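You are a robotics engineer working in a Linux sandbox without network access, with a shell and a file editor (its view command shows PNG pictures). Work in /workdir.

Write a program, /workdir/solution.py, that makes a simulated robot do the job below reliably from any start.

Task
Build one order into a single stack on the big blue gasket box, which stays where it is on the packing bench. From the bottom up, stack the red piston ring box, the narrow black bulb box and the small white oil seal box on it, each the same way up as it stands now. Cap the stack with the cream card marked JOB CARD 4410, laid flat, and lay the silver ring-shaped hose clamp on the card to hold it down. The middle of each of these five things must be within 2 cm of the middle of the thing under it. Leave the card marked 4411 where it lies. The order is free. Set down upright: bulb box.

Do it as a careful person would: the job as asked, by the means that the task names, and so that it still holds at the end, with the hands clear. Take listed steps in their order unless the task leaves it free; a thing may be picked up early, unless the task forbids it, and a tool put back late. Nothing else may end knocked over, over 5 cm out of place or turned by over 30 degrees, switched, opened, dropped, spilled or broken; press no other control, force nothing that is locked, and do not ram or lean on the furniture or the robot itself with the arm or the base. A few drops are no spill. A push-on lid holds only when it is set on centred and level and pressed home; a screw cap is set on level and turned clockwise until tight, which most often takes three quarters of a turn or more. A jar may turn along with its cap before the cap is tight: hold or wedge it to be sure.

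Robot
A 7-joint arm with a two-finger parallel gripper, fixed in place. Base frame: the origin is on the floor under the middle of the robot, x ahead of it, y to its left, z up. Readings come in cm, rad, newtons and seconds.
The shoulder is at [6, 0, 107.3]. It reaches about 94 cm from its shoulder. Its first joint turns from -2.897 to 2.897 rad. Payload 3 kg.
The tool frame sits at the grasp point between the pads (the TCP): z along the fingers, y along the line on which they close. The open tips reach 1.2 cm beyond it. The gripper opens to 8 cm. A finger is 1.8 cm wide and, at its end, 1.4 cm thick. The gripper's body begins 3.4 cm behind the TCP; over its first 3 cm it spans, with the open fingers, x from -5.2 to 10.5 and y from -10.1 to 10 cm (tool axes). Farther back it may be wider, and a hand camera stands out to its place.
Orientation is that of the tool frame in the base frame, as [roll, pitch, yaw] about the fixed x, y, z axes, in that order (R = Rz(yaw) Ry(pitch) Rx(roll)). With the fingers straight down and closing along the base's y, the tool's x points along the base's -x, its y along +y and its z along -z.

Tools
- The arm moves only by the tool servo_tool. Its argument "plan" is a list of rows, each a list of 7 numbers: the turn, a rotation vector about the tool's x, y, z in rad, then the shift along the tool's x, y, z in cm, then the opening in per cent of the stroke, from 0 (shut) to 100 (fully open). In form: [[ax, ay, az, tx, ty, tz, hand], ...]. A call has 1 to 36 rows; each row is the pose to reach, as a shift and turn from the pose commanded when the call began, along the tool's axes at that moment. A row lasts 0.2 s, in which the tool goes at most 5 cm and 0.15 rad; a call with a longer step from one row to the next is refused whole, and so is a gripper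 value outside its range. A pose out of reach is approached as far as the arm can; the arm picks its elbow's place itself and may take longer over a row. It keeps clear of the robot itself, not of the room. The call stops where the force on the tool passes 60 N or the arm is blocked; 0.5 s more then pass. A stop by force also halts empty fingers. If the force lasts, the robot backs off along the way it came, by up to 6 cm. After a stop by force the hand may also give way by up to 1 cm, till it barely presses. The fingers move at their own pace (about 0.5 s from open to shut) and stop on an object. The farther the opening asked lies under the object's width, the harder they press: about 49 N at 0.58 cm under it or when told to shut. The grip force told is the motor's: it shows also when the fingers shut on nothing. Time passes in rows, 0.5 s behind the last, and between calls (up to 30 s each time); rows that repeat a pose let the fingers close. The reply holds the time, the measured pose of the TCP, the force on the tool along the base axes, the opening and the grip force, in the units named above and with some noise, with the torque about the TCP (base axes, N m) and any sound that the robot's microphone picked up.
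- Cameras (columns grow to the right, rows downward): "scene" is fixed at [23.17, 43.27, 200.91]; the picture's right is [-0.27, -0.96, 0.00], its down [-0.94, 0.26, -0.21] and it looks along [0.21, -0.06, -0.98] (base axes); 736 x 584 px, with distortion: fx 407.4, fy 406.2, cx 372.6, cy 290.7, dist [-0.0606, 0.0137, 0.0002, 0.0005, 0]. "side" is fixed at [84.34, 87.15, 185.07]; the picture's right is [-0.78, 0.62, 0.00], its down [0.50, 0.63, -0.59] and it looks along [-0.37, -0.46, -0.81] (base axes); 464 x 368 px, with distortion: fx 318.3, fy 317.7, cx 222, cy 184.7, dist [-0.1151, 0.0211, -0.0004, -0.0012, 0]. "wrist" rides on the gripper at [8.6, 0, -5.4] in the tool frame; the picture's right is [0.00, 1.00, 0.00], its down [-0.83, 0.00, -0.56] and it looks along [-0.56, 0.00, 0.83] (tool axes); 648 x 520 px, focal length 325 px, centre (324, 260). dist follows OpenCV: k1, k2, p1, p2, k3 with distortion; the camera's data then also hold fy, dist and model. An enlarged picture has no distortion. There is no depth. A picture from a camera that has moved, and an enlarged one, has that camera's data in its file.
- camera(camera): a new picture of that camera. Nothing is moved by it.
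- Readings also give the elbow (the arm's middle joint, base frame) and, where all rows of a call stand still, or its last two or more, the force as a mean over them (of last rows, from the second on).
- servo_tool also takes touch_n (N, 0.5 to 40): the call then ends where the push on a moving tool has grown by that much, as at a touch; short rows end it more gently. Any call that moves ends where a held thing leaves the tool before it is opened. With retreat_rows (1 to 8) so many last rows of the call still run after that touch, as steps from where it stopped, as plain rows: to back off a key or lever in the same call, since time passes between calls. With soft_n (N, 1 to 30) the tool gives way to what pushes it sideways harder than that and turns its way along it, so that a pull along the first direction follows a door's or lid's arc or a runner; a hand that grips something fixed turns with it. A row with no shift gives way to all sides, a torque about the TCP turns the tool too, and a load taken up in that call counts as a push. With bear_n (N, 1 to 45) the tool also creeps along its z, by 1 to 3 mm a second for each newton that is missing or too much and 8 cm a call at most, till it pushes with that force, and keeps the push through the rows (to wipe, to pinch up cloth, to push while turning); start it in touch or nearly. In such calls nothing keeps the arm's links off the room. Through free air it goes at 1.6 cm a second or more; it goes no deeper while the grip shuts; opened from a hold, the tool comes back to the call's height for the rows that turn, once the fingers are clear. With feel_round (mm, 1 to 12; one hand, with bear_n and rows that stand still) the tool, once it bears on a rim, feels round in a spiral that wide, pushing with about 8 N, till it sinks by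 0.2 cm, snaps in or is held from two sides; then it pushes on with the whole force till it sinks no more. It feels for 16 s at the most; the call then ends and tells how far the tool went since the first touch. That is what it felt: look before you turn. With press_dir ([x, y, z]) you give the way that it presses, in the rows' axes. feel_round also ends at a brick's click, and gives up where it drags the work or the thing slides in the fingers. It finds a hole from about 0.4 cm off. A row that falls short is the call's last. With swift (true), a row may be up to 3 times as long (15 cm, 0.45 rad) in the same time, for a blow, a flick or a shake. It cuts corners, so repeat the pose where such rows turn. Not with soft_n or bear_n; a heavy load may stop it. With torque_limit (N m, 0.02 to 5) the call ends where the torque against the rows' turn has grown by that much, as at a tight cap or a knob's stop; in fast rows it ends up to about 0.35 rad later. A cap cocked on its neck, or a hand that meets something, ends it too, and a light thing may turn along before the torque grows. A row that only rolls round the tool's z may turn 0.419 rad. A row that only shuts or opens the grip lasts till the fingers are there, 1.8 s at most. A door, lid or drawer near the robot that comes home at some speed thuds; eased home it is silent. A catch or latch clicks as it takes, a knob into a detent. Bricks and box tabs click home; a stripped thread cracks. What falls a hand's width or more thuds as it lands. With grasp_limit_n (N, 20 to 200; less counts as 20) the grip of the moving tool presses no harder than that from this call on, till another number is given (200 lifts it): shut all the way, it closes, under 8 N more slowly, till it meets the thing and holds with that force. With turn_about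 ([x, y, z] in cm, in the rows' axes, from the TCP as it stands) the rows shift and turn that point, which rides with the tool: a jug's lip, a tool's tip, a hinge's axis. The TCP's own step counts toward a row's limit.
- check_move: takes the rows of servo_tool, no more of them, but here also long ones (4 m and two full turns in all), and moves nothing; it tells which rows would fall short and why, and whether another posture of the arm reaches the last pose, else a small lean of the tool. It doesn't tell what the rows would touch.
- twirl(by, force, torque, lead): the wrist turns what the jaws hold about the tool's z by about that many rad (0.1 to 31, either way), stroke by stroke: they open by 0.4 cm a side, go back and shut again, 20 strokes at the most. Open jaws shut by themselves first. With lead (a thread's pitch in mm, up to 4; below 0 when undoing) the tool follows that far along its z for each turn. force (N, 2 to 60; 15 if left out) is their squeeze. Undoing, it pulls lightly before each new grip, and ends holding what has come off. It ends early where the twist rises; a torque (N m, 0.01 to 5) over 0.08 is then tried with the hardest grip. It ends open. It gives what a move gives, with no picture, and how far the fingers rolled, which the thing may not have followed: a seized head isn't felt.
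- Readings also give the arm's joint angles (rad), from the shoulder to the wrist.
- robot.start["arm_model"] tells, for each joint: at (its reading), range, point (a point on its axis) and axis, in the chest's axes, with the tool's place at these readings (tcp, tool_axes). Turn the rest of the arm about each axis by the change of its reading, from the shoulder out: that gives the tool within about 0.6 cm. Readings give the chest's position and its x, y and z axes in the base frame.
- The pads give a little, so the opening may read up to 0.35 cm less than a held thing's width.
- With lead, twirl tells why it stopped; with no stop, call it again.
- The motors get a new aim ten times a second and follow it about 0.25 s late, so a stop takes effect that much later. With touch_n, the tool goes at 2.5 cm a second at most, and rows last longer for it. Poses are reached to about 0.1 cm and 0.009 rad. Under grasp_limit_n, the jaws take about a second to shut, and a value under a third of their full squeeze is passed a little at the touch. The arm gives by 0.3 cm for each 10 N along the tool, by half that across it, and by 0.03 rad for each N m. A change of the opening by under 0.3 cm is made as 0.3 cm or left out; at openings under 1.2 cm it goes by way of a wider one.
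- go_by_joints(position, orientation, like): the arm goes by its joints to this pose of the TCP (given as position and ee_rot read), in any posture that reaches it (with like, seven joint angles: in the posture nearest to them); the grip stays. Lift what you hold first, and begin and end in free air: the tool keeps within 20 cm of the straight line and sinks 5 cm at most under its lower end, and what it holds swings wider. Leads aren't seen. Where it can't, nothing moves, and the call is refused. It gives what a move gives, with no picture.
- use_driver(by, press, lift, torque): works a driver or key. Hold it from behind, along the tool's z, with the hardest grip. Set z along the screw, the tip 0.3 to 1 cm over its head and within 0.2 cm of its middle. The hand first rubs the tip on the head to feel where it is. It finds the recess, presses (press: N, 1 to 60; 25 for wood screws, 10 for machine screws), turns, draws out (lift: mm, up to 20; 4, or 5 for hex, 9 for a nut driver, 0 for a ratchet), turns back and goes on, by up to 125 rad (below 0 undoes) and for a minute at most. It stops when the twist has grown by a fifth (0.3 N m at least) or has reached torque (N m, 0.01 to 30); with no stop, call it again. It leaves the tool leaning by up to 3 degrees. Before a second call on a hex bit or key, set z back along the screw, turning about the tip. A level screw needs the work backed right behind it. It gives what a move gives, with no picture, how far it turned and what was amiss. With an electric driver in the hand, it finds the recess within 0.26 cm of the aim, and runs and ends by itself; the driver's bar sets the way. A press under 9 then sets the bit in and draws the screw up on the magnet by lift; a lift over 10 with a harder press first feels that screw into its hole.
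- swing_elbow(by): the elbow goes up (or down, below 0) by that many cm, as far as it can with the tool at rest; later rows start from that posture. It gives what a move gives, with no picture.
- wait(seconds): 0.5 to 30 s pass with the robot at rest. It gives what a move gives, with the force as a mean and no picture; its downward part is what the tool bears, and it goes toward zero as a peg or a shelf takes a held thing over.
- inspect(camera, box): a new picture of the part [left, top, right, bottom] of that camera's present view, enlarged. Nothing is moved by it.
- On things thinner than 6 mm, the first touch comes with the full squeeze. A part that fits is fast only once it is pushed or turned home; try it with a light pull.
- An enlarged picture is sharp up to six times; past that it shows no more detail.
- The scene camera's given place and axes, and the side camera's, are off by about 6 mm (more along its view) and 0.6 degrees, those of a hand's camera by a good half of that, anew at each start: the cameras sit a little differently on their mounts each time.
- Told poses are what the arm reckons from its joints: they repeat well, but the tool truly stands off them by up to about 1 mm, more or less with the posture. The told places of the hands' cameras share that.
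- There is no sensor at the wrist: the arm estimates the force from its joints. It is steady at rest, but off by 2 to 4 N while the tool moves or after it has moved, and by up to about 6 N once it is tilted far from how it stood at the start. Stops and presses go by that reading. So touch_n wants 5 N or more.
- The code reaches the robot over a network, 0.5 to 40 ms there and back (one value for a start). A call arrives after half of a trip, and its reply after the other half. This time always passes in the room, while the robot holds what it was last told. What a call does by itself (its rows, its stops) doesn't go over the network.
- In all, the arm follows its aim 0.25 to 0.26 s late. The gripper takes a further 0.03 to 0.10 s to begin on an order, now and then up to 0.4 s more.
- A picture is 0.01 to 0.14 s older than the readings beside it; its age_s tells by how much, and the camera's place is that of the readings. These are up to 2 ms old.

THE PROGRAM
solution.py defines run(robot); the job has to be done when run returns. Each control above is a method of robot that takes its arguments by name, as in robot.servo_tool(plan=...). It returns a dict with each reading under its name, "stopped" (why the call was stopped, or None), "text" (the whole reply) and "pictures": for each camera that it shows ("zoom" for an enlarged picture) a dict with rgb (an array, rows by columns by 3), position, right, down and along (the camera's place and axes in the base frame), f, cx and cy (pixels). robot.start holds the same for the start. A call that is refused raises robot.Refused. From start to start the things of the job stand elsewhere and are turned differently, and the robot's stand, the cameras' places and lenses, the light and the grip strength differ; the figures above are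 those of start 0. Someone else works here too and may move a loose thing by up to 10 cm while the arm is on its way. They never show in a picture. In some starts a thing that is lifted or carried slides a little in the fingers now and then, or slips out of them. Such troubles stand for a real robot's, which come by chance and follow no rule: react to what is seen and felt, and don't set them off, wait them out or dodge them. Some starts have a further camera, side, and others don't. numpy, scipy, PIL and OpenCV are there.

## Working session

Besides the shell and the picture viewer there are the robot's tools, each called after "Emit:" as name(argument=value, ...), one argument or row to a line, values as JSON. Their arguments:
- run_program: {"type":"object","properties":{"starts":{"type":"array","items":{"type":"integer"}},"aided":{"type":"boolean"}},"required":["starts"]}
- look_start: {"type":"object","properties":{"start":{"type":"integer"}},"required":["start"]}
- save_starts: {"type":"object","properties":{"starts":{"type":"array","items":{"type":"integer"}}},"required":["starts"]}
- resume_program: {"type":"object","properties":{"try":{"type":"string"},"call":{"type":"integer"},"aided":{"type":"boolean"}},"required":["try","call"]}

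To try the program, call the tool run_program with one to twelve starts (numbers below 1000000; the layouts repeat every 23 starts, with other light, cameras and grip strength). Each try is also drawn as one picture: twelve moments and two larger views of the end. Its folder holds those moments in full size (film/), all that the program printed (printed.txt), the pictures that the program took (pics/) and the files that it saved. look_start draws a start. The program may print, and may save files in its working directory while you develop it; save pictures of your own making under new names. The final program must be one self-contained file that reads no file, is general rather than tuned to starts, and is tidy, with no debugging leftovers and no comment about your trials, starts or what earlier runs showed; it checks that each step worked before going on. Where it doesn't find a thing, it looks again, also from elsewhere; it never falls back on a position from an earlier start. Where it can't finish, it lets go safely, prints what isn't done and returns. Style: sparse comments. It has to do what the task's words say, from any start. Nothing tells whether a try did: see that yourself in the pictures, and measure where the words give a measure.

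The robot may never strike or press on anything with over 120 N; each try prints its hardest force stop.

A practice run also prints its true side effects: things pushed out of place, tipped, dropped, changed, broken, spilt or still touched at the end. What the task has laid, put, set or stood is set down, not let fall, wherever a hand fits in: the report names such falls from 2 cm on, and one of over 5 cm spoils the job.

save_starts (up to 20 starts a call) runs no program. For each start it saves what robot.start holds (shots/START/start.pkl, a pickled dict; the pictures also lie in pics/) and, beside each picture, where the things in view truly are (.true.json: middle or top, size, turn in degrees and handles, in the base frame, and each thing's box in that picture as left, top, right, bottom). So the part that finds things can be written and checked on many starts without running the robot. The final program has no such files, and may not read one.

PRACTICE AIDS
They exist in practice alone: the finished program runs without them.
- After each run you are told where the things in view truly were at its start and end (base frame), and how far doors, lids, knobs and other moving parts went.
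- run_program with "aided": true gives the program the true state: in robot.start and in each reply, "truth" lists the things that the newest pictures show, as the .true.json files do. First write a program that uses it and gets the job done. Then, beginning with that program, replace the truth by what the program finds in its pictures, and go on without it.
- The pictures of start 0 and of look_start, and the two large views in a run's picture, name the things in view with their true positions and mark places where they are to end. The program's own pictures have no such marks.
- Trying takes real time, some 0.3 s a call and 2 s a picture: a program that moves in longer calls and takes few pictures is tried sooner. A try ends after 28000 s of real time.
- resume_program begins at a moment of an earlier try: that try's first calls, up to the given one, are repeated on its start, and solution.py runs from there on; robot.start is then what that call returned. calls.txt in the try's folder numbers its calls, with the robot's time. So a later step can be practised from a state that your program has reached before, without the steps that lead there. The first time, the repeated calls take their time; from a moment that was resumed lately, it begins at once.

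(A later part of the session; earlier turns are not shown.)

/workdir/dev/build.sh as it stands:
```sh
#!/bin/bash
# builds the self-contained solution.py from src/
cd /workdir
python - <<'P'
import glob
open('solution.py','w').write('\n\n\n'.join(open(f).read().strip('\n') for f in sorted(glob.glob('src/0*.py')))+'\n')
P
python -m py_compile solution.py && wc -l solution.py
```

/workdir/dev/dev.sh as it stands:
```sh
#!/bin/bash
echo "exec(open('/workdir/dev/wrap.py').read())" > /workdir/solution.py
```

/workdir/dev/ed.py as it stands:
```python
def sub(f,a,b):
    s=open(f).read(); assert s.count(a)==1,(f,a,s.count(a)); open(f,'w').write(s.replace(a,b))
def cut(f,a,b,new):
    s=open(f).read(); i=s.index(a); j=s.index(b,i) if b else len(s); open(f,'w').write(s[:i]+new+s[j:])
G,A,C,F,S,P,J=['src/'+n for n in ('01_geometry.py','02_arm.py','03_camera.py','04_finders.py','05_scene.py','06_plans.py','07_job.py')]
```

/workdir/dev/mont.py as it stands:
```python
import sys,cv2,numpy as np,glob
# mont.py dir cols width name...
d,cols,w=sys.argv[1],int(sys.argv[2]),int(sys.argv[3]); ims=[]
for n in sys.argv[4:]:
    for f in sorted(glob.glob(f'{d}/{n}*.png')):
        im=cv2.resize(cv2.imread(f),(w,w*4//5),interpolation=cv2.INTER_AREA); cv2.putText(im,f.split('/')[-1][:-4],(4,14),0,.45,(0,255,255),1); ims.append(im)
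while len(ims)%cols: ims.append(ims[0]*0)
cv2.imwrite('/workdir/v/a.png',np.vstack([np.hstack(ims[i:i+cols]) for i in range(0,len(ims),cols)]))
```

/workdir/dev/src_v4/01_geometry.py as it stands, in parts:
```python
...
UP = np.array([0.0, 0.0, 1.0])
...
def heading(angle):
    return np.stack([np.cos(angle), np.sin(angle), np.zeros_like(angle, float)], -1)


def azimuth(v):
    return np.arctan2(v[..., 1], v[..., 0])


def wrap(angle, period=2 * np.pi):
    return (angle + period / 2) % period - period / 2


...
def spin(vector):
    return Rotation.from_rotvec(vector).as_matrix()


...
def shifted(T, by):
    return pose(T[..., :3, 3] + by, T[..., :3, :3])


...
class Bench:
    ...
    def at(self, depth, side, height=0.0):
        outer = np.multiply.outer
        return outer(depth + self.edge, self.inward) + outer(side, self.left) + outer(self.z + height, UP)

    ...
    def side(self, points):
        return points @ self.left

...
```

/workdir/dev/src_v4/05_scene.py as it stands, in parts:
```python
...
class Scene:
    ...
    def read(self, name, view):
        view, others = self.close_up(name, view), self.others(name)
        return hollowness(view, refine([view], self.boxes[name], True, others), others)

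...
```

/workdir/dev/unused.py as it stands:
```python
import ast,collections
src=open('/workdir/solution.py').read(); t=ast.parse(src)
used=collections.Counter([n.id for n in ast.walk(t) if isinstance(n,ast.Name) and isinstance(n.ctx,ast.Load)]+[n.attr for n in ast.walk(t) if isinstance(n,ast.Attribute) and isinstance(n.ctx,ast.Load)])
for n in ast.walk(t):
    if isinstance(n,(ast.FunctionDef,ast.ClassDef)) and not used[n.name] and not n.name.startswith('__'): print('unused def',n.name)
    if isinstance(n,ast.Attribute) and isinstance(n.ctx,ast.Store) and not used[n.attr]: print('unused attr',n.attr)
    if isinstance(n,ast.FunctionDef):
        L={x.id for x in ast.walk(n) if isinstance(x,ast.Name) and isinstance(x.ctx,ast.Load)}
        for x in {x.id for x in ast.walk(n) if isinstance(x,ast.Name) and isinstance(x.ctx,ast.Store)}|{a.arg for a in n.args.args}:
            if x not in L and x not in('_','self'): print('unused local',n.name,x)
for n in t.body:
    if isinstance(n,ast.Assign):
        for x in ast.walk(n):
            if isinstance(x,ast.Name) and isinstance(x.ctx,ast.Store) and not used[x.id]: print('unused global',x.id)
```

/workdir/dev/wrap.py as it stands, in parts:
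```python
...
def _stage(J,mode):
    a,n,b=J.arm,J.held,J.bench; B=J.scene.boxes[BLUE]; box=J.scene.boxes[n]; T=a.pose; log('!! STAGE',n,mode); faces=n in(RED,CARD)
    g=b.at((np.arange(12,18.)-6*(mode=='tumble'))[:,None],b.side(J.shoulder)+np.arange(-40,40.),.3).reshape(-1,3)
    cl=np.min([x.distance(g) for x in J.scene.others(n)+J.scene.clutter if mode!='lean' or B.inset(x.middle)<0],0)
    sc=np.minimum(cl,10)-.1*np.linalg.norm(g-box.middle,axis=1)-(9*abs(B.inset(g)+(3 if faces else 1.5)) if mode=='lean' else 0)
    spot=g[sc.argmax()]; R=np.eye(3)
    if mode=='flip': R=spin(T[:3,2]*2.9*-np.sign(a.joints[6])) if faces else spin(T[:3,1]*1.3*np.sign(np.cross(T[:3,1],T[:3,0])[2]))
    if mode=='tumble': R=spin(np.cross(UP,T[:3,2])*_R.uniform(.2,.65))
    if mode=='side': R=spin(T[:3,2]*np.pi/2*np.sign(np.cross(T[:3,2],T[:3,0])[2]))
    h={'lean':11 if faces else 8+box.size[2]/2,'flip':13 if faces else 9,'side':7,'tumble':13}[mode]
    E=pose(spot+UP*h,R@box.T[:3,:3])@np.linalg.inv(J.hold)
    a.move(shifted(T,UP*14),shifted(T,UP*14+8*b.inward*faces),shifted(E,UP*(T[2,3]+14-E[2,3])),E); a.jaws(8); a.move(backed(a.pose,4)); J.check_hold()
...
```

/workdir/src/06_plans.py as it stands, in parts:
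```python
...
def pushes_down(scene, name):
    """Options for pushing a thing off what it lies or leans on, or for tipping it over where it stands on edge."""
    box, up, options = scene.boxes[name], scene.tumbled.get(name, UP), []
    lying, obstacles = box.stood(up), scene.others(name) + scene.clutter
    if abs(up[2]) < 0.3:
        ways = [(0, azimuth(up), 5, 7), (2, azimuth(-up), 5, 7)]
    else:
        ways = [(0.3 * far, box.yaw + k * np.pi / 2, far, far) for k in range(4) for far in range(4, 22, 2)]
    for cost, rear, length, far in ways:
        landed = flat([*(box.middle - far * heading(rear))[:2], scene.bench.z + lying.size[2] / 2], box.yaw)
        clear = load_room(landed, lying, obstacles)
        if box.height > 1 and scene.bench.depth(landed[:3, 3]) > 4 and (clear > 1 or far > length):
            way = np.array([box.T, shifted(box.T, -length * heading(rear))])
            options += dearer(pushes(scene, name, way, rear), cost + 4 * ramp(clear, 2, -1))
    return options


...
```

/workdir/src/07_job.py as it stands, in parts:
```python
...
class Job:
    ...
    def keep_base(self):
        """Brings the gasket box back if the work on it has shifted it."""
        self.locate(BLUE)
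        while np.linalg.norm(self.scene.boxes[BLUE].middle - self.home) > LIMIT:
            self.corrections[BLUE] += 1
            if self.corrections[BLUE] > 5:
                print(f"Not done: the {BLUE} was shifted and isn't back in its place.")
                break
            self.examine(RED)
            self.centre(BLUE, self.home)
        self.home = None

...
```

```bash
cd /workdir && cat > /tmp/e5.py <<'EOF'
exec(open('dev/ed.py').read())
sub(P,'''        ways = [(0, azimuth(up), 5, 7), (2, azimuth(-up), 5, 7)]
''','''        rise, ways = 1.5, [(0, azimuth(up), 5, 7), (2, azimuth(-up), 5, 7)]
''')
sub(P,'''        ways = [(0.3 * far, box.yaw + k * np.pi / 2, far, far)''','''        rise, ways = 0, [(0.3 * far, box.yaw + k * np.pi / 2, far, far)''')
sub(P,'''shifted(box.T, -length * heading(rear))])''','''shifted(box.T, rise * UP - length * heading(rear))])''')
W='dev/wrap.py'
sub(W,'''    if mode=='side':''','''    if mode=='edge': R=spin(np.cross(UP,T[:3,2])*np.pi/2); spot=b.at(6.5,b.side(box.middle),.3)
    if mode=='side':''')
sub(W,"'side':7,","'side':7,'edge':5.3,")
EOF
python /tmp/e5.py; echo "piston:edge" > dev/drop.txt; dev/dev.sh; python dev/mont.py runs/077_start183/pics 5 300 04 05 06 07 08 09 10 11 12 13 14
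```

```text
(no output)
```

View /workdir/v/a.png

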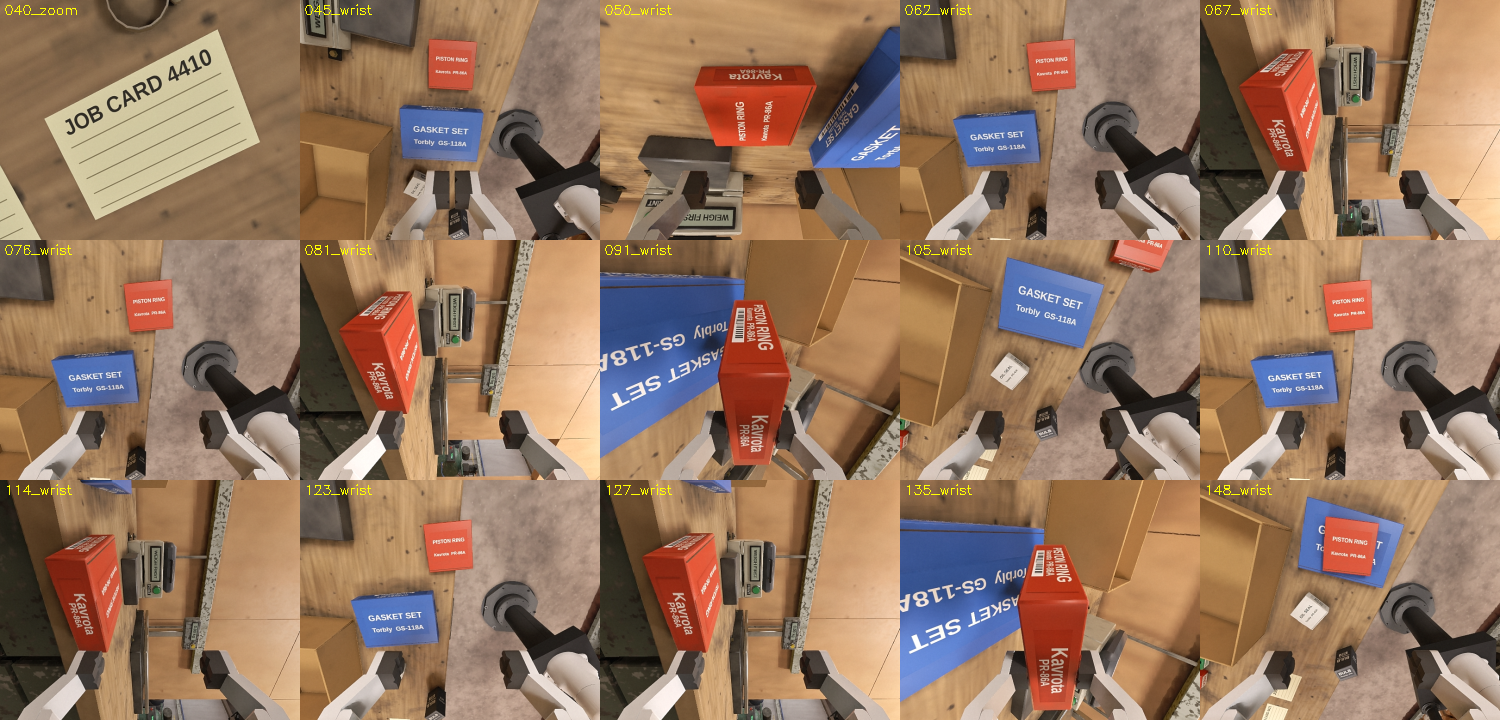

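Emit:
run_program(
  starts=[174,161],
  aided=true,
)

```text
start 174: the program ran to its end; ended at 482 s after 284 calls; force stops 0; side effects: none; picture: runs/078_start174/film.png
truly, at the start (base frame, cm): piston ring box middle [79.1, 11.9, 89.4], turned 37.0 degrees; gasket set box middle [52.3, 30.3, 89.6], turned -38.0 degrees; bulb box middle [22.6, 65.9, 91.9], turned 142.0 degrees; oil seal box middle [32.8, 49.0, 89.4], turned -163.0 degrees; job card middle [17.3, 74.3, 87.9], turned -43.0 degrees; hose clamp middle [29.4, 71.9, 88.5], turned 149.0 degrees
truly, at the end (base frame, cm): piston ring box middle [52.3, 30.8, 92.9], turned 90.0 degrees; gasket set box middle [52.3, 30.3, 89.6], turned -38.0 degrees; bulb box middle [52.4, 30.9, 98.4], turned 97.0 degrees; oil seal box middle [52.3, 30.8, 103.9], turned 167.0 degrees; job card middle [52.3, 30.8, 105.4], turned -61.0 degrees; hose clamp middle [51.8, 31.0, 106.0], turned 154.0 degrees
truly, parts that move: packing bench top centre drawer slides from 0 (shut) to 400 (open) mm: 0 at the start, 0 to 0 on the way, 0 at the end; label printer print button slides from 0 (shut) to 6 (open) mm: -0 at the start, -0 to -0 on the way, -0 at the end; label printer lid turns from 0 (shut) to 95 (open) degrees: -0 at the start, -0 to -0 on the way, -0 at the end; parcel scale platform slides from -1 (shut) to 8 (open) mm: -0 at the start, -0 to -0 on the way, -0 at the end; packing bench top right drawer slides from 0 (shut) to 400 (open) mm: 0 at the start, 0 to 0 on the way, 0 at the end; packing bench middle centre drawer slides from 0 (shut) to 400 (open) mm: 0 at the start, 0 to 0 on the way, 0 at the end; packing bench top left drawer slides from 0 (shut) to 400 (open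) mm: 0 at the start, 0 to 0 on the way, 0 at the end
Setback: the piston ring box isn't in the hand.

start 161: the program ran to its end; ended at 491 s after 275 calls; force stops 0; side effects: none; picture: runs/078_start161/film.png
truly, at the start (base frame, cm): piston ring box middle [85.2, 9.1, 89.8], turned 6.0 degrees; gasket set box middle [59.5, 41.9, 90.1], turned 18.0 degrees; bulb box middle [18.7, 75.5, 92.3], turned 28.0 degrees; oil seal box middle [41.1, 60.1, 89.8], turned -69.0 degrees; job card middle [32.4, 76.9, 88.3], turned -45.0 degrees; hose clamp middle [47.2, 66.6, 88.9], turned 48.0 degrees
truly, at the end (base frame, cm): piston ring box middle [59.4, 42.1, 93.3], turned 113.0 degrees; gasket set box middle [59.5, 42.0, 90.1], turned 18.0 degrees; bulb box middle [59.4, 42.1, 98.8], turned 28.0 degrees; oil seal box middle [59.4, 42.1, 104.3], turned -114.0 degrees; job card middle [59.3, 42.0, 105.8], turned -40.0 degrees; hose clamp middle [59.5, 42.2, 106.5], turned 43.0 degrees
truly, parts that move: label printer print button slides from 0 (shut) to 6 (open) mm: -0 at the start, -0 to -0 on the way, -0 at the end; label printer lid turns from 0 (shut) to 95 (open) degrees: -0 at the start, -0 to -0 on the way, -0 at the end; packing bench top left drawer slides from 0 (shut) to 400 (open) mm: 0 at the start, 0 to 0 on the way, 0 at the end; packing bench middle left drawer slides from 0 (shut) to 400 (open) mm: 0 at the start, 0 to 0 on the way, 0 at the end; packing bench top centre drawer slides from 0 (shut) to 400 (open) mm: 0 at the start, 0 to 0 on the way, 0 at the end
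Setback: the piston ring box isn't in the hand.
```

```bash
cd /workdir && for s in 174 161; do echo == $s; awk '/STAGE/{f=1} f&&/^stack bulb/{exit} f' runs/078_start$s/log.txt | grep -v "go_by\|view$" | grep -E "^[a-z!>]|SEE|FIT|PRINT|touch|grasp|choose" | cut -c1-150 | tr '\n' ';' | sed 's/piston ring box/RED/g; s/gasket box/BLUE/g; s/q \[[^]]*\]//g; s/  */ /g'; echo; done
```

```text
== 174
!! STAGE RED edge;>> Setback: the RED isn't in the hand.;recover;locate BLUE;locate RED; FIT RED [73.83 8.99 92.75] [ 3. 10. 10.] tilt 1 truth ([73.8, 9.0, 92.9], 90) 15s; PRINT 0.0 [-0.68 -0.73 -0.01];stack RED;take RED; choose 20 -> 20 cost 0.28 (least 0.00) 0.1s;last_look RED; #94 servo t=166 n=12 p=[73.81 8.95 97.19] F=[0. 1. 0.] w=5.37 g=0 T[73.8, 9.0, 92.9] y-136 t90 touch=6 ; #95 servo t=168 n=7 p=[73.8 8.95 97.19] F=[0. 1. 1.] w=2.94 g=21 T[73.8, 8.9, 92.9] y62 t90 grasp=38 ;carry; choose 10 -> 6 cost 2.13 (least 0.44) 0.2s; #100 servo t=179 n=21 p=[52.3 28.4 99.3] F=[ 0. 3. -2.] w=2.94 g=21 T[52.3, 31.9, 96.7] y90 t37 touch=6 ; #101 servo t=182 n=14 p=[52.3 28.4 98.1] F=[ 0. 3. -0.] w=2.94 g=21 T[52.3, 31.9, 95.5] y90 t37 touch=6 STOP stopped in row 12: touch;let_go;locate RED;locate BLUE;locate RED; FIT RED [52.37 30.8 92.71] [10. 10. 3.] tilt 2 truth ([52.3, 30.8, 92.9], 0) 14s; PRINT 0.1429296875 [-0.01 -0.03 1. ];locate bulb box;
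== 161
!! STAGE RED edge;>> Setback: the RED isn't in the hand.;recover;locate BLUE;locate RED; FIT RED [84.23 10.85 93.3 ] [ 3. 10. 10.] tilt 0 truth ([84.3, 10.8, 93.3], 90) 15s; PRINT 0.0 [-0.84 -0.55 0.01];stack RED;take RED; choose 20 -> 8 cost 0.84 (least 0.00) 0.1s;last_look RED; #88 servo t=165 n=12 p=[84.19 10.85 97.73] F=[-2. 0. -0.] w=5.43 g=0 T[84.3, 10.8, 93.3] y-147 t90 touch=6 ; #89 servo t=168 n=7 p=[84.2 10.86 97.75] F=[-2. 1. 2.] w=2.91 g=38 T[84.3, 10.8, 93.3] y35 t90 grasp=38 ;carry; choose 8 -> 5 cost 1.03 (least 0.45) 0.1s; #94 servo t=179 n=21 p=[60.3 40.24 99.86] F=[ 0. 1. -0.] w=2.91 g=37 T[58.9, 43.5, 97.2] y114 t37 touch=6 ; #95 servo t=182 n=14 p=[60.25 40.08 98.59] F=[ 1. -1. 1.] w=2.91 g=39 T[58.9, 43.4, 96.0] y114 t37 touch=6 STOP stopped in row 12: touch;let_go;locate RED;locate BLUE;locate RED; FIT RED [59.31 42.16 93.23] [10. 10. 3.] tilt 2 truth ([59.4, 42.1, 93.3], 0) 14s; PRINT 0.143359375 [ 0. -0.03 1. ];locate bulb box;
```

```bash
cd /workdir && rm -f dev/drop.txt dev/kick.txt; dev/build.sh; python dev/unused.py; awk 'length>120' solution.py; grep -nE "open\(|pickle|truth|imwrite|/workdir" solution.py; rm -rf dev/src_v5; cp -r src dev/src_v5; cp solution.py dev/solution_v5.py
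```

```text
1738 solution.py
unused def run
```

Emit:
run_program(
  starts=[186,187,188,189,190,191,192,193,194,195,196,197],
)

```text
start 186: the program ran to its end; ended at 418 s after 242 calls; force stops 0; side effects: none; picture: runs/079_start186/film.png
truly, at the start (base frame, cm): piston ring box middle [81.9, 20.8, 90.1], turned -56.0 degrees; gasket set box middle [60.1, 40.1, 90.4], turned 7.0 degrees; bulb box middle [21.3, 69.2, 92.6], turned -168.0 degrees; oil seal box middle [49.7, 62.2, 90.1], turned 107.0 degrees; job card middle [28.9, 76.4, 88.7], turned -42.0 degrees; hose clamp middle [38.1, 70.6, 89.2], turned -44.0 degrees
truly, at the end (base frame, cm): piston ring box middle [60.1, 40.3, 93.6], turned 2.0 degrees; gasket set box middle [60.2, 40.1, 90.4], turned 7.0 degrees; bulb box middle [60.1, 40.3, 99.1], turned -168.0 degrees; oil seal box middle [60.1, 40.4, 104.6], turned 69.0 degrees; job card middle [60.1, 40.4, 106.2], turned -37.0 degrees; hose clamp middle [60.4, 40.1, 106.8], turned -53.0 degrees
truly, parts that move: label printer print button slides from 0 (shut) to 6 (open) mm: -0 at the start, -0 to -0 on the way, -0 at the end; label printer lid turns from 0 (shut) to 95 (open) degrees: -0 at the start, -0 to -0 on the way, -0 at the end; packing bench top centre drawer slides from 0 (shut) to 400 (open) mm: 0 at the start, 0 to 0 on the way, 0 at the end; packing bench top left drawer slides from 0 (shut) to 400 (open) mm: 0 at the start, 0 to 0 on the way, 0 at the end; packing bench middle left drawer slides from 0 (shut) to 400 (open) mm: 0 at the start, 0 to 0 on the way, 0 at the end
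Setback: the hose clamp seems to have been moved.

start 187: the program ran to its end; ended at 382 s after 220 calls; force stops 0; side effects: none; picture: runs/079_start187/film.png
truly, at the start (base frame, cm): piston ring box middle [86.0, 5.6, 89.8], turned -75.0 degrees; gasket set box middle [70.5, 24.8, 90.0], turned 132.0 degrees; bulb box middle [34.8, 44.8, 92.3], turned 177.0 degrees; oil seal box middle [53.7, 38.5, 89.8], turned -144.0 degrees; job card middle [36.7, 62.6, 88.3], turned -47.0 degrees; hose clamp middle [39.1, 51.2, 88.9], turned 63.0 degrees
truly, at the end (base frame, cm): piston ring box middle [70.8, 25.3, 93.3], turned -38.0 degrees; gasket set box middle [70.5, 24.8, 90.0], turned 132.0 degrees; bulb box middle [70.7, 25.4, 98.8], turned 177.0 degrees; oil seal box middle [70.6, 25.5, 104.3], turned -115.0 degrees; job card middle [70.6, 25.6, 105.8], turned -43.0 degrees; hose clamp middle [70.7, 26.0, 106.4], turned 63.0 degrees; shipping box middle [75.4, 53.8, 94.8], turned -47.0 degrees
truly, parts that move: label printer print button slides from 0 (shut) to 6 (open) mm: -0 at the start, -0 to -0 on the way, -0 at the end; label printer lid turns from 0 (shut) to 95 (open) degrees: -0 at the start, -0 to -0 on the way, -0 at the end; packing bench top centre drawer slides from 0 (shut) to 400 (open) mm: 0 at the start, 0 to 0 on the way, 0 at the end; packing bench top right drawer slides from 0 (shut) to 400 (open) mm: 0 at the start, 0 to 0 on the way, 0 at the end; packing bench middle centre drawer slides from 0 (shut) to 400 (open) mm: 0 at the start, 0 to 0 on the way, 0 at the end; packing bench bottom centre drawer slides from 0 (shut) to 400 (open) mm: 0 at the start, 0 to 0 on the way, 0 at the end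; packing bench middle left drawer slides from 0 (shut) to 400 (open) mm: 0 at the start, 0 to 0 on the way, 0 at the end; packing bench top left drawer slides from 0 (shut) to 400 (open) mm: 0 at the start, 0 to 0 on the way, 0 at the end

start 188: the program ran to its end; ended at 440 s after 269 calls; force stops 0; side effects: none; picture: runs/079_start188/film.png
truly, at the start (base frame, cm): piston ring box middle [75.3, 4.9, 90.1], turned 91.0 degrees; gasket set box middle [68.0, 26.4, 90.4], turned 132.0 degrees; bulb box middle [38.5, 50.0, 92.6], turned -33.0 degrees; oil seal box middle [49.7, 43.9, 90.1], turned 61.0 degrees; job card middle [33.7, 61.4, 88.7], turned -48.0 degrees; hose clamp middle [24.7, 50.9, 89.2], turned 10.0 degrees
truly, at the end (base frame, cm): piston ring box middle [68.0, 26.1, 93.6], turned 51.0 degrees; gasket set box middle [68.0, 26.4, 90.4], turned 132.0 degrees; bulb box middle [68.0, 26.1, 99.1], turned -34.0 degrees; oil seal box middle [68.0, 26.1, 104.6], turned 64.0 degrees; job card middle [68.0, 26.0, 106.2], turned -46.0 degrees; hose clamp middle [68.4, 26.1, 106.8], turned 14.0 degrees; shipping box middle [72.2, 51.9, 95.1], turned -48.0 degrees
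truly, parts that move: label printer print button slides from 0 (shut) to 6 (open) mm: -0 at the start, -0 to -0 on the way, -0 at the end; packing bench top centre drawer slides from 0 (shut) to 400 (open) mm: 0 at the start, 0 to 0 on the way, 0 at the end; label printer lid turns from 0 (shut) to 95 (open) degrees: -0 at the start, -0 to -0 on the way, -0 at the end; packing bench middle centre drawer slides from 0 (shut) to 400 (open) mm: 0 at the start, 0 to 0 on the way, 0 at the end; packing bench bottom centre drawer slides from 0 (shut) to 400 (open) mm: 0 at the start, 0 to 0 on the way, 0 at the end; packing bench top left drawer slides from 0 (shut) to 400 (open) mm: 0 at the start, 0 to 0 on the way, 0 at the end; packing bench middle left drawer slides from 0 (shut) to 400 (open) mm: 0 at the start, 0 to 0 on the way, 0 at the end
Setback: the hose clamp seems to have been moved.

start 189: the program ran to its end; ended at 418 s after 243 calls; force stops 0; side effects: none; picture: runs/079_start189/film.png
truly, at the start (base frame, cm): piston ring box middle [79.9, 13.9, 88.8], turned 84.0 degrees; gasket set box middle [61.5, 41.1, 89.0], turned -84.0 degrees; bulb box middle [12.5, 73.6, 91.3], turned 110.0 degrees; oil seal box middle [44.0, 59.6, 88.8], turned -50.0 degrees; job card middle [27.2, 75.6, 87.3], turned -42.0 degrees; hose clamp middle [36.4, 78.6, 87.9], turned -85.0 degrees
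truly, at the end (base frame, cm): piston ring box middle [61.8, 40.9, 92.3], turned 98.0 degrees; gasket set box middle [61.7, 41.2, 89.0], turned -85.0 degrees; bulb box middle [61.8, 40.9, 97.8], turned 110.0 degrees; oil seal box middle [61.7, 40.9, 103.3], turned -21.0 degrees; job card middle [61.7, 40.9, 104.8], turned -37.0 degrees; hose clamp middle [61.4, 40.5, 105.4], turned -130.0 degrees; shipping box middle [66.4, 70.0, 93.8], turned -42.0 degrees
truly, parts that move: label printer print button slides from 0 (shut) to 6 (open) mm: -0 at the start, -0 to -0 on the way, -0 at the end; packing bench top centre drawer slides from 0 (shut) to 400 (open) mm: 0 at the start, 0 to 0 on the way, 0 at the end; label printer lid turns from 0 (shut) to 95 (open) degrees: -0 at the start, -0 to -0 on the way, -0 at the end; packing bench middle centre drawer slides from 0 (shut) to 400 (open) mm: 0 at the start, 0 to 0 on the way, 0 at the end; packing bench top left drawer slides from 0 (shut) to 400 (open) mm: 0 at the start, 0 to 0 on the way, 0 at the end

start 190: the program ran to its end; ended at 388 s after 230 calls; force stops 0; side effects: none; picture: runs/079_start190/film.png
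truly, at the start (base frame, cm): piston ring box middle [57.9, 21.5, 89.2], turned 47.0 degrees; gasket set box middle [46.0, 38.5, 89.4], turned -62.0 degrees; bulb box middle [6.9, 71.9, 91.7], turned 44.0 degrees; oil seal box middle [30.2, 52.5, 89.2], turned -96.0 degrees; job card middle [18.1, 71.5, 87.7], turned -42.0 degrees; hose clamp middle [35.5, 61.0, 88.3], turned -2.0 degrees; shipping box middle [57.3, 65.7, 94.2], turned -42.0 degrees; packing bench top centre drawer middle [56.9, 47.3, 75.2], slid to 0.0 (shut 0.0, open 40.0)
truly, at the end (base frame, cm): piston ring box middle [46.0, 38.6, 92.6], turned 28.0 degrees; gasket set box middle [46.0, 38.5, 89.4], turned -62.0 degrees; bulb box middle [46.0, 38.6, 98.1], turned 22.0 degrees; oil seal box middle [46.0, 38.6, 103.6], turned -111.0 degrees; job card middle [46.0, 38.7, 105.2], turned -42.0 degrees; hose clamp middle [46.5, 38.7, 105.8], turned -2.0 degrees; shipping box middle [57.3, 65.7, 94.2], turned -42.0 degrees
truly, parts that move: packing bench top centre drawer slides from 0 (shut) to 400 (open) mm: 0 at the start, 0 to 0 on the way, 0 at the end; label printer print button slides from 0 (shut) to 6 (open) mm: -0 at the start, -0 to -0 on the way, -0 at the end; packing bench top left drawer slides from 0 (shut) to 400 (open) mm: 0 at the start, 0 to 0 on the way, 0 at the end

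start 191: the program ran to its end; ended at 442 s after 245 calls; force stops 0; side effects: none; picture: runs/079_start191/film.png
truly, at the start (base frame, cm): piston ring box middle [84.3, 36.8, 89.0], turned 111.0 degrees; gasket set box middle [58.1, 36.5, 89.2], turned -135.0 degrees; bulb box middle [29.5, 71.0, 91.5], turned -149.0 degrees; oil seal box middle [43.6, 51.6, 89.0], turned -79.0 degrees; job card middle [35.4, 74.8, 87.5], turned -48.0 degrees; hose clamp middle [50.3, 67.6, 88.1], turned -20.0 degrees
truly, at the end (base frame, cm): piston ring box middle [57.7, 36.3, 92.5], turned -162.0 degrees; gasket set box middle [58.1, 36.5, 89.2], turned -135.0 degrees; bulb box middle [57.8, 36.4, 98.0], turned -149.0 degrees; oil seal box middle [57.7, 36.4, 103.5], turned -117.0 degrees; job card middle [57.7, 36.5, 105.0], turned -44.0 degrees; hose clamp middle [58.0, 36.4, 105.6], turned -20.0 degrees
truly, parts that move: label printer print button slides from 0 (shut) to 6 (open) mm: -0 at the start, -0 to -0 on the way, -0 at the end; label printer lid turns from 0 (shut) to 95 (open) degrees: -0 at the start, -0 to -0 on the way, -0 at the end; packing bench top centre drawer slides from 0 (shut) to 400 (open) mm: 0 at the start, 0 to 0 on the way, 0 at the end; packing bench top left drawer slides from 0 (shut) to 400 (open) mm: 0 at the start, 0 to 0 on the way, 0 at the end

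start 192: the program ran to its end; ended at 379 s after 220 calls; force stops 0; side effects: none; picture: runs/079_start192/film.png
truly, at the start (base frame, cm): piston ring box middle [75.5, 10.3, 88.6], turned -174.0 degrees; gasket set box middle [61.0, 23.8, 88.8], turned -117.0 degrees; bulb box middle [50.9, 45.4, 91.1], turned 140.0 degrees; oil seal box middle [29.9, 49.6, 88.6], turned 71.0 degrees; job card middle [36.1, 61.1, 87.1], turned -51.0 degrees; hose clamp middle [41.1, 46.4, 87.7], turned 160.0 degrees
truly, at the end (base frame, cm): piston ring box middle [60.9, 23.8, 92.1], turned 155.0 degrees; gasket set box middle [61.0, 23.9, 88.8], turned -117.0 degrees; bulb box middle [60.9, 23.9, 97.6], turned 140.0 degrees; oil seal box middle [61.0, 23.9, 103.1], turned 61.0 degrees; job card middle [61.0, 23.9, 104.6], turned -55.0 degrees; hose clamp middle [60.7, 24.1, 105.2], turned 164.0 degrees; shipping box middle [74.0, 49.4, 93.6], turned -51.0 degrees
truly, parts that move: label printer print button slides from 0 (shut) to 6 (open) mm: -0 at the start, -0 to -0 on the way, -0 at the end; label printer lid turns from 0 (shut) to 95 (open) degrees: -0 at the start, -0 to -0 on the way, -0 at the end; packing bench top centre drawer slides from 0 (shut) to 400 (open) mm: 0 at the start, 0 to 0 on the way, 0 at the end; packing bench middle centre drawer slides from 0 (shut) to 400 (open) mm: 0 at the start, 0 to 0 on the way, 0 at the end; packing bench bottom centre drawer slides from 0 (shut) to 400 (open) mm: 0 at the start, 0 to 0 on the way, 0 at the end; packing bench top left drawer slides from 0 (shut) to 400 (open) mm: 0 at the start, 0 to 0 on the way, 0 at the end; packing bench middle left drawer slides from 0 (shut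) to 400 (open) mm: 0 at the start, 0 to 0 on the way, 0 at the end

start 193: the program ran to its end; ended at 414 s after 242 calls; force stops 0; side effects: none; picture: runs/079_start193/film.png
truly, at the start (base frame, cm): piston ring box middle [81.7, 15.6, 90.5], turned -167.0 degrees; gasket set box middle [56.7, 41.4, 90.7], turned 11.0 degrees; bulb box middle [42.4, 75.5, 93.0], turned 92.0 degrees; oil seal box middle [36.8, 54.0, 90.5], turned 27.0 degrees; job card middle [27.1, 75.3, 89.0], turned -41.0 degrees; hose clamp middle [17.3, 68.8, 89.6], turned -118.0 degrees
truly, at the end (base frame, cm): piston ring box middle [56.7, 41.9, 94.0], turned -169.0 degrees; gasket set box middle [56.7, 41.5, 90.7], turned 11.0 degrees; bulb box middle [56.8, 41.9, 99.5], turned 69.0 degrees; oil seal box middle [56.8, 41.9, 105.0], turned 71.0 degrees; job card middle [56.8, 41.9, 106.5], turned -37.0 degrees; hose clamp middle [56.6, 41.4, 107.1], turned -119.0 degrees
truly, parts that move: label printer print button slides from 0 (shut) to 6 (open) mm: -0 at the start, -0 to -0 on the way, -0 at the end; packing bench top centre drawer slides from 0 (shut) to 400 (open) mm: 0 at the start, 0 to 0 on the way, 0 at the end; label printer lid turns from 0 (shut) to 95 (open) degrees: -0 at the start, -0 to -0 on the way, -0 at the end; packing bench middle centre drawer slides from 0 (shut) to 400 (open) mm: 0 at the start, 0 to 0 on the way, 0 at the end; packing bench top right drawer slides from 0 (shut) to 400 (open) mm: 0 at the start, 0 to 0 on the way, 0 at the end; packing bench top left drawer slides from 0 (shut) to 400 (open) mm: 0 at the start, 0 to 0 on the way, 0 at the end

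start 194: the program ran to its end; ended at 514 s after 284 calls; force stops 0; side effects: none; picture: runs/079_start194/film.png
truly, at the start (base frame, cm): piston ring box middle [87.0, 36.7, 88.9], turned -93.0 degrees; gasket set box middle [63.0, 40.5, 89.2], turned -125.0 degrees; bulb box middle [41.8, 51.2, 91.4], turned -97.0 degrees; oil seal box middle [54.0, 53.5, 88.9], turned -41.0 degrees; job card middle [39.3, 70.4, 87.4], turned -46.0 degrees; hose clamp middle [29.7, 69.4, 88.0], turned -79.0 degrees
truly, at the end (base frame, cm): piston ring box middle [62.7, 40.5, 92.4], turned -119.0 degrees; gasket set box middle [63.0, 40.5, 89.2], turned -125.0 degrees; bulb box middle [62.6, 40.7, 97.9], turned -97.0 degrees; oil seal box middle [62.6, 40.7, 103.4], turned -24.0 degrees; job card middle [62.7, 40.6, 104.9], turned -42.0 degrees; hose clamp middle [62.8, 40.1, 105.5], turned -79.0 degrees; shipping box middle [78.1, 62.2, 93.9], turned -46.0 degrees
truly, parts that move: label printer print button slides from 0 (shut) to 6 (open) mm: -0 at the start, -0 to -0 on the way, -0 at the end; label printer lid turns from 0 (shut) to 95 (open) degrees: -0 at the start, -0 to -0 on the way, -0 at the end; packing bench top centre drawer slides from 0 (shut) to 400 (open) mm: 0 at the start, 0 to 0 on the way, 0 at the end; packing bench middle centre drawer slides from 0 (shut) to 400 (open) mm: 0 at the start, 0 to 0 on the way, 0 at the end; packing bench bottom centre drawer slides from 0 (shut) to 400 (open) mm: 0 at the start, 0 to 0 on the way, 0 at the end; packing bench top left drawer slides from 0 (shut) to 400 (open) mm: 0 at the start, 0 to 0 on the way, 0 at the end; packing bench middle left drawer slides from 0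 (shut) to 400 (open) mm: 0 at the start, 0 to 0 on the way, 0 at the end

start 195: the program ran to its end; ended at 422 s after 244 calls; force stops 0; side effects: none; picture: runs/079_start195/film.png
truly, at the start (base frame, cm): piston ring box middle [82.2, 6.8, 89.3], turned -97.0 degrees; gasket set box middle [53.6, 33.9, 89.5], turned 78.0 degrees; bulb box middle [47.8, 52.9, 91.8], turned 97.0 degrees; oil seal box middle [36.2, 46.6, 89.3], turned 85.0 degrees; job card middle [30.1, 68.2, 87.8], turned -49.0 degrees; hose clamp middle [27.2, 61.8, 88.4], turned -57.0 degrees
truly, at the end (base frame, cm): piston ring box middle [53.6, 33.3, 92.7], turned -96.0 degrees; gasket set box middle [53.6, 33.9, 89.5], turned 78.0 degrees; bulb box middle [53.5, 33.0, 98.2], turned 97.0 degrees; oil seal box middle [53.6, 32.9, 103.7], turned 62.0 degrees; job card middle [53.6, 33.0, 105.3], turned -43.0 degrees; hose clamp middle [53.7, 32.6, 105.9], turned -56.0 degrees; shipping box middle [68.4, 57.8, 94.3], turned -49.0 degrees
truly, parts that move: label printer print button slides from 0 (shut) to 6 (open) mm: -0 at the start, -0 to -0 on the way, -0 at the end; label printer lid turns from 0 (shut) to 95 (open) degrees: -0 at the start, -0 to -0 on the way, -0 at the end; packing bench top centre drawer slides from 0 (shut) to 400 (open) mm: 0 at the start, 0 to 0 on the way, 0 at the end; packing bench middle centre drawer slides from 0 (shut) to 400 (open) mm: 0 at the start, 0 to 0 on the way, 0 at the end; packing bench top left drawer slides from 0 (shut) to 400 (open) mm: 0 at the start, 0 to 0 on the way, 0 at the end

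start 196: the program ran to its end; ended at 403 s after 246 calls; force stops 0; side effects: none; picture: runs/079_start196/film.png
truly, at the start (base frame, cm): piston ring box middle [80.7, 21.2, 88.6], turned -15.0 degrees; gasket set box middle [57.5, 34.6, 88.8], turned -137.0 degrees; bulb box middle [44.3, 55.0, 91.1], turned 11.0 degrees; oil seal box middle [36.4, 47.0, 88.6], turned 165.0 degrees; job card middle [24.2, 72.1, 87.1], turned -41.0 degrees; hose clamp middle [32.1, 62.8, 87.7], turned 86.0 degrees
truly, at the end (base frame, cm): piston ring box middle [57.5, 34.3, 92.1], turned 27.0 degrees; gasket set box middle [57.5, 34.6, 88.8], turned -137.0 degrees; bulb box middle [57.6, 34.4, 97.6], turned 10.0 degrees; oil seal box middle [57.6, 34.4, 103.1], turned 161.0 degrees; job card middle [57.7, 34.4, 104.6], turned -40.0 degrees; hose clamp middle [57.6, 34.9, 105.2], turned 86.0 degrees; shipping box middle [63.6, 67.3, 93.6], turned -41.0 degrees
truly, parts that move: label printer print button slides from 0 (shut) to 6 (open) mm: -0 at the start, -0 to -0 on the way, -0 at the end; label printer lid turns from 0 (shut) to 95 (open) degrees: -0 at the start, -0 to -0 on the way, -0 at the end; packing bench top centre drawer slides from 0 (shut) to 400 (open) mm: 0 at the start, 0 to 0 on the way, 0 at the end; packing bench middle centre drawer slides from 0 (shut) to 400 (open) mm: 0 at the start, 0 to 0 on the way, 0 at the end; packing bench top left drawer slides from 0 (shut) to 400 (open) mm: 0 at the start, 0 to 0 on the way, 0 at the end; packing bench middle left drawer slides from 0 (shut) to 400 (open) mm: 0 at the start, 0 to 0 on the way, 0 at the end
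Setback: the hose clamp seems to have been moved.

start 197: the program ran to its end; ended at 400 s after 231 calls; force stops 0; side effects: none; picture: runs/079_start197/film.png
truly, at the start (base frame, cm): piston ring box middle [79.1, 11.9, 89.4], turned 37.0 degrees; gasket set box middle [52.3, 30.3, 89.6], turned -38.0 degrees; bulb box middle [22.6, 65.9, 91.9], turned 142.0 degrees; oil seal box middle [32.8, 49.0, 89.4], turned -163.0 degrees; job card middle [17.3, 74.3, 87.9], turned -43.0 degrees; hose clamp middle [29.4, 71.9, 88.5], turned 149.0 degrees
truly, at the end (base frame, cm): piston ring box middle [52.0, 29.9, 92.9], turned 55.0 degrees; gasket set box middle [52.3, 30.3, 89.6], turned -38.0 degrees; bulb box middle [52.0, 29.9, 98.4], turned 97.0 degrees; oil seal box middle [51.9, 30.0, 103.8], turned 159.0 degrees; job card middle [51.9, 30.1, 105.4], turned -54.0 degrees; hose clamp middle [51.5, 30.4, 106.0], turned 150.0 degrees
truly, parts that move: packing bench top centre drawer slides from 0 (shut) to 400 (open) mm: 0 at the start, 0 to 0 on the way, 0 at the end; label printer print button slides from 0 (shut) to 6 (open) mm: -0 at the start, -0 to -0 on the way, -0 at the end; label printer lid turns from 0 (shut) to 95 (open) degrees: -0 at the start, -0 to -0 on the way, -0 at the end; packing bench top right drawer slides from 0 (shut) to 400 (open) mm: 0 at the start, 0 to 0 on the way, 0 at the end; parcel scale platform slides from -1 (shut) to 8 (open) mm: -0 at the start, -0 to -0 on the way, -0 at the end; packing bench top left drawer slides from 0 (shut) to 400 (open) mm: 0 at the start, 0 to 0 on the way, 0 at the end; packing bench middle centre drawer slides from 0 (shut) to 400 (open) mm: 0 at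 the start, 0 to 0 on the way, 0 at the end
```

```bash
cd /workdir; cmp solution.py dev/solution_v5.py && cmp solution.py runs/079_start197/solution.py && echo identical; grep -n "^import\|^from" solution.py; grep -n "#" solution.py | grep -v -- "--" | cut -c1-150; python - <<'EOF'
import glob,cv2,numpy as np
ims=[]
for s in range(186,198):
    f=max(glob.glob(f'runs/079_start{s}/pics/*_wrist.png'),key=lambda p:int(p.split('/')[-1].split('_')[0]))
    im=cv2.resize(cv2.imread(f),(430,345),interpolation=cv2.INTER_AREA); cv2.putText(im,str(s),(4,16),0,.6,(0,255,255),2); ims.append(im)
cv2.imwrite('v/final.png',np.vstack([np.hstack(ims[i:i+4]) for i in (0,4,8)]))
EOF
```

```text
identical
7:import contextlib
8:import itertools
10:import cv2
11:import numpy as np
12:from scipy.optimize import least_squares
13:from scipy.spatial.transform import Rotation
25:TIP = 1.2               # the fingertips' reach beyond the TCP
216:        self.low[3] = 0.55                  # short of the stretched elbow
399:CAMERA = np.array([8.6, 0.0, -5.4])     # the hand camera's place in the tool frame
808:        self.tumbled = {}       # things that may not be upright, and the way their tops face
1003:# A plan is a list of options (cost, poses, details) for Kinematics.choose.
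1005:OVERHANG_DEPTH = 2.0    # how far inside the edge a thing's middle stays when it is slid out
1006:TURN_RADIUS = 6.5       # of the curves along which things are pushed
1007:TILT = 0.65             # of the piston ring box as it is set down on its far edge
1008:STEEP = 1.05            # of the fingers as the box slides off them
1009:SAG = 3.5               # how far a carried thing may slide down in the fingers unnoticed
1222:    middle = np.array([*spot[:2], top]) - 0.4 * ahead       # it glides ahead a little
1250:CENTRED = 1.3           # a thing farther than this from the middle of its support is put right
1251:LIMIT = 1.9             # the same, where that would mean unstacking
1510:        if self.held == RED and self.arm.width > self.gripped + 0.1:      # drooping, it wedges the jaws open
```

View /workdir/v/final.png

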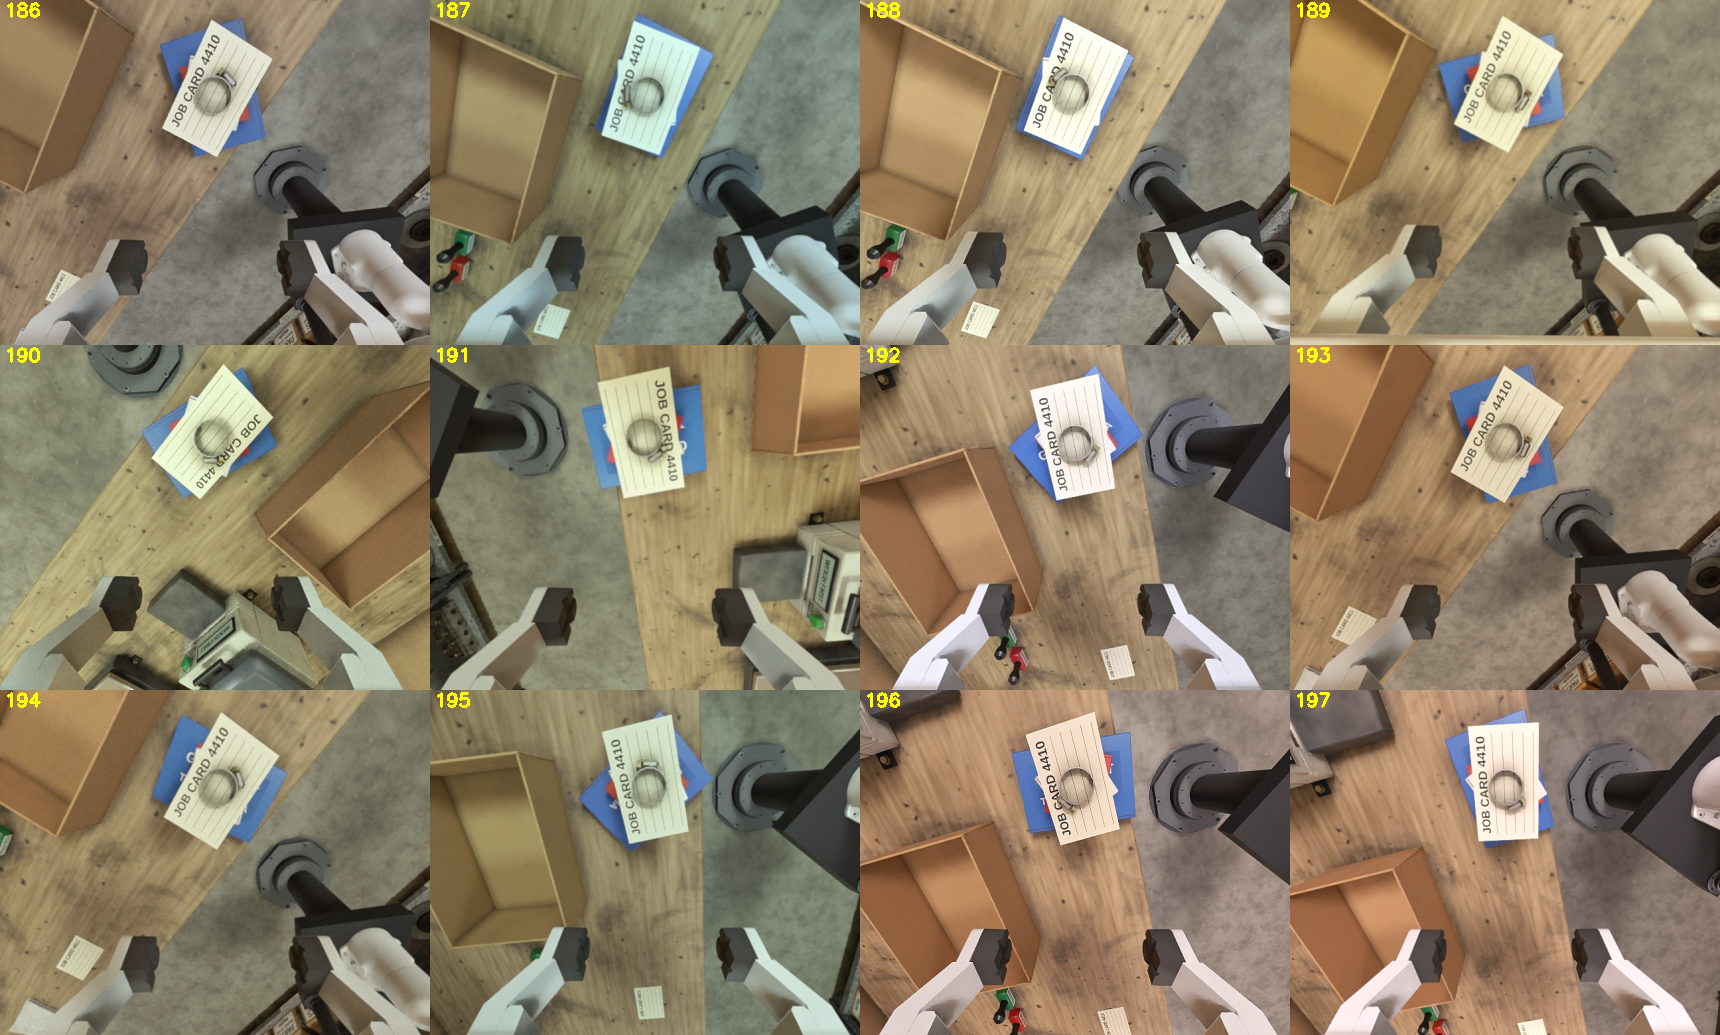

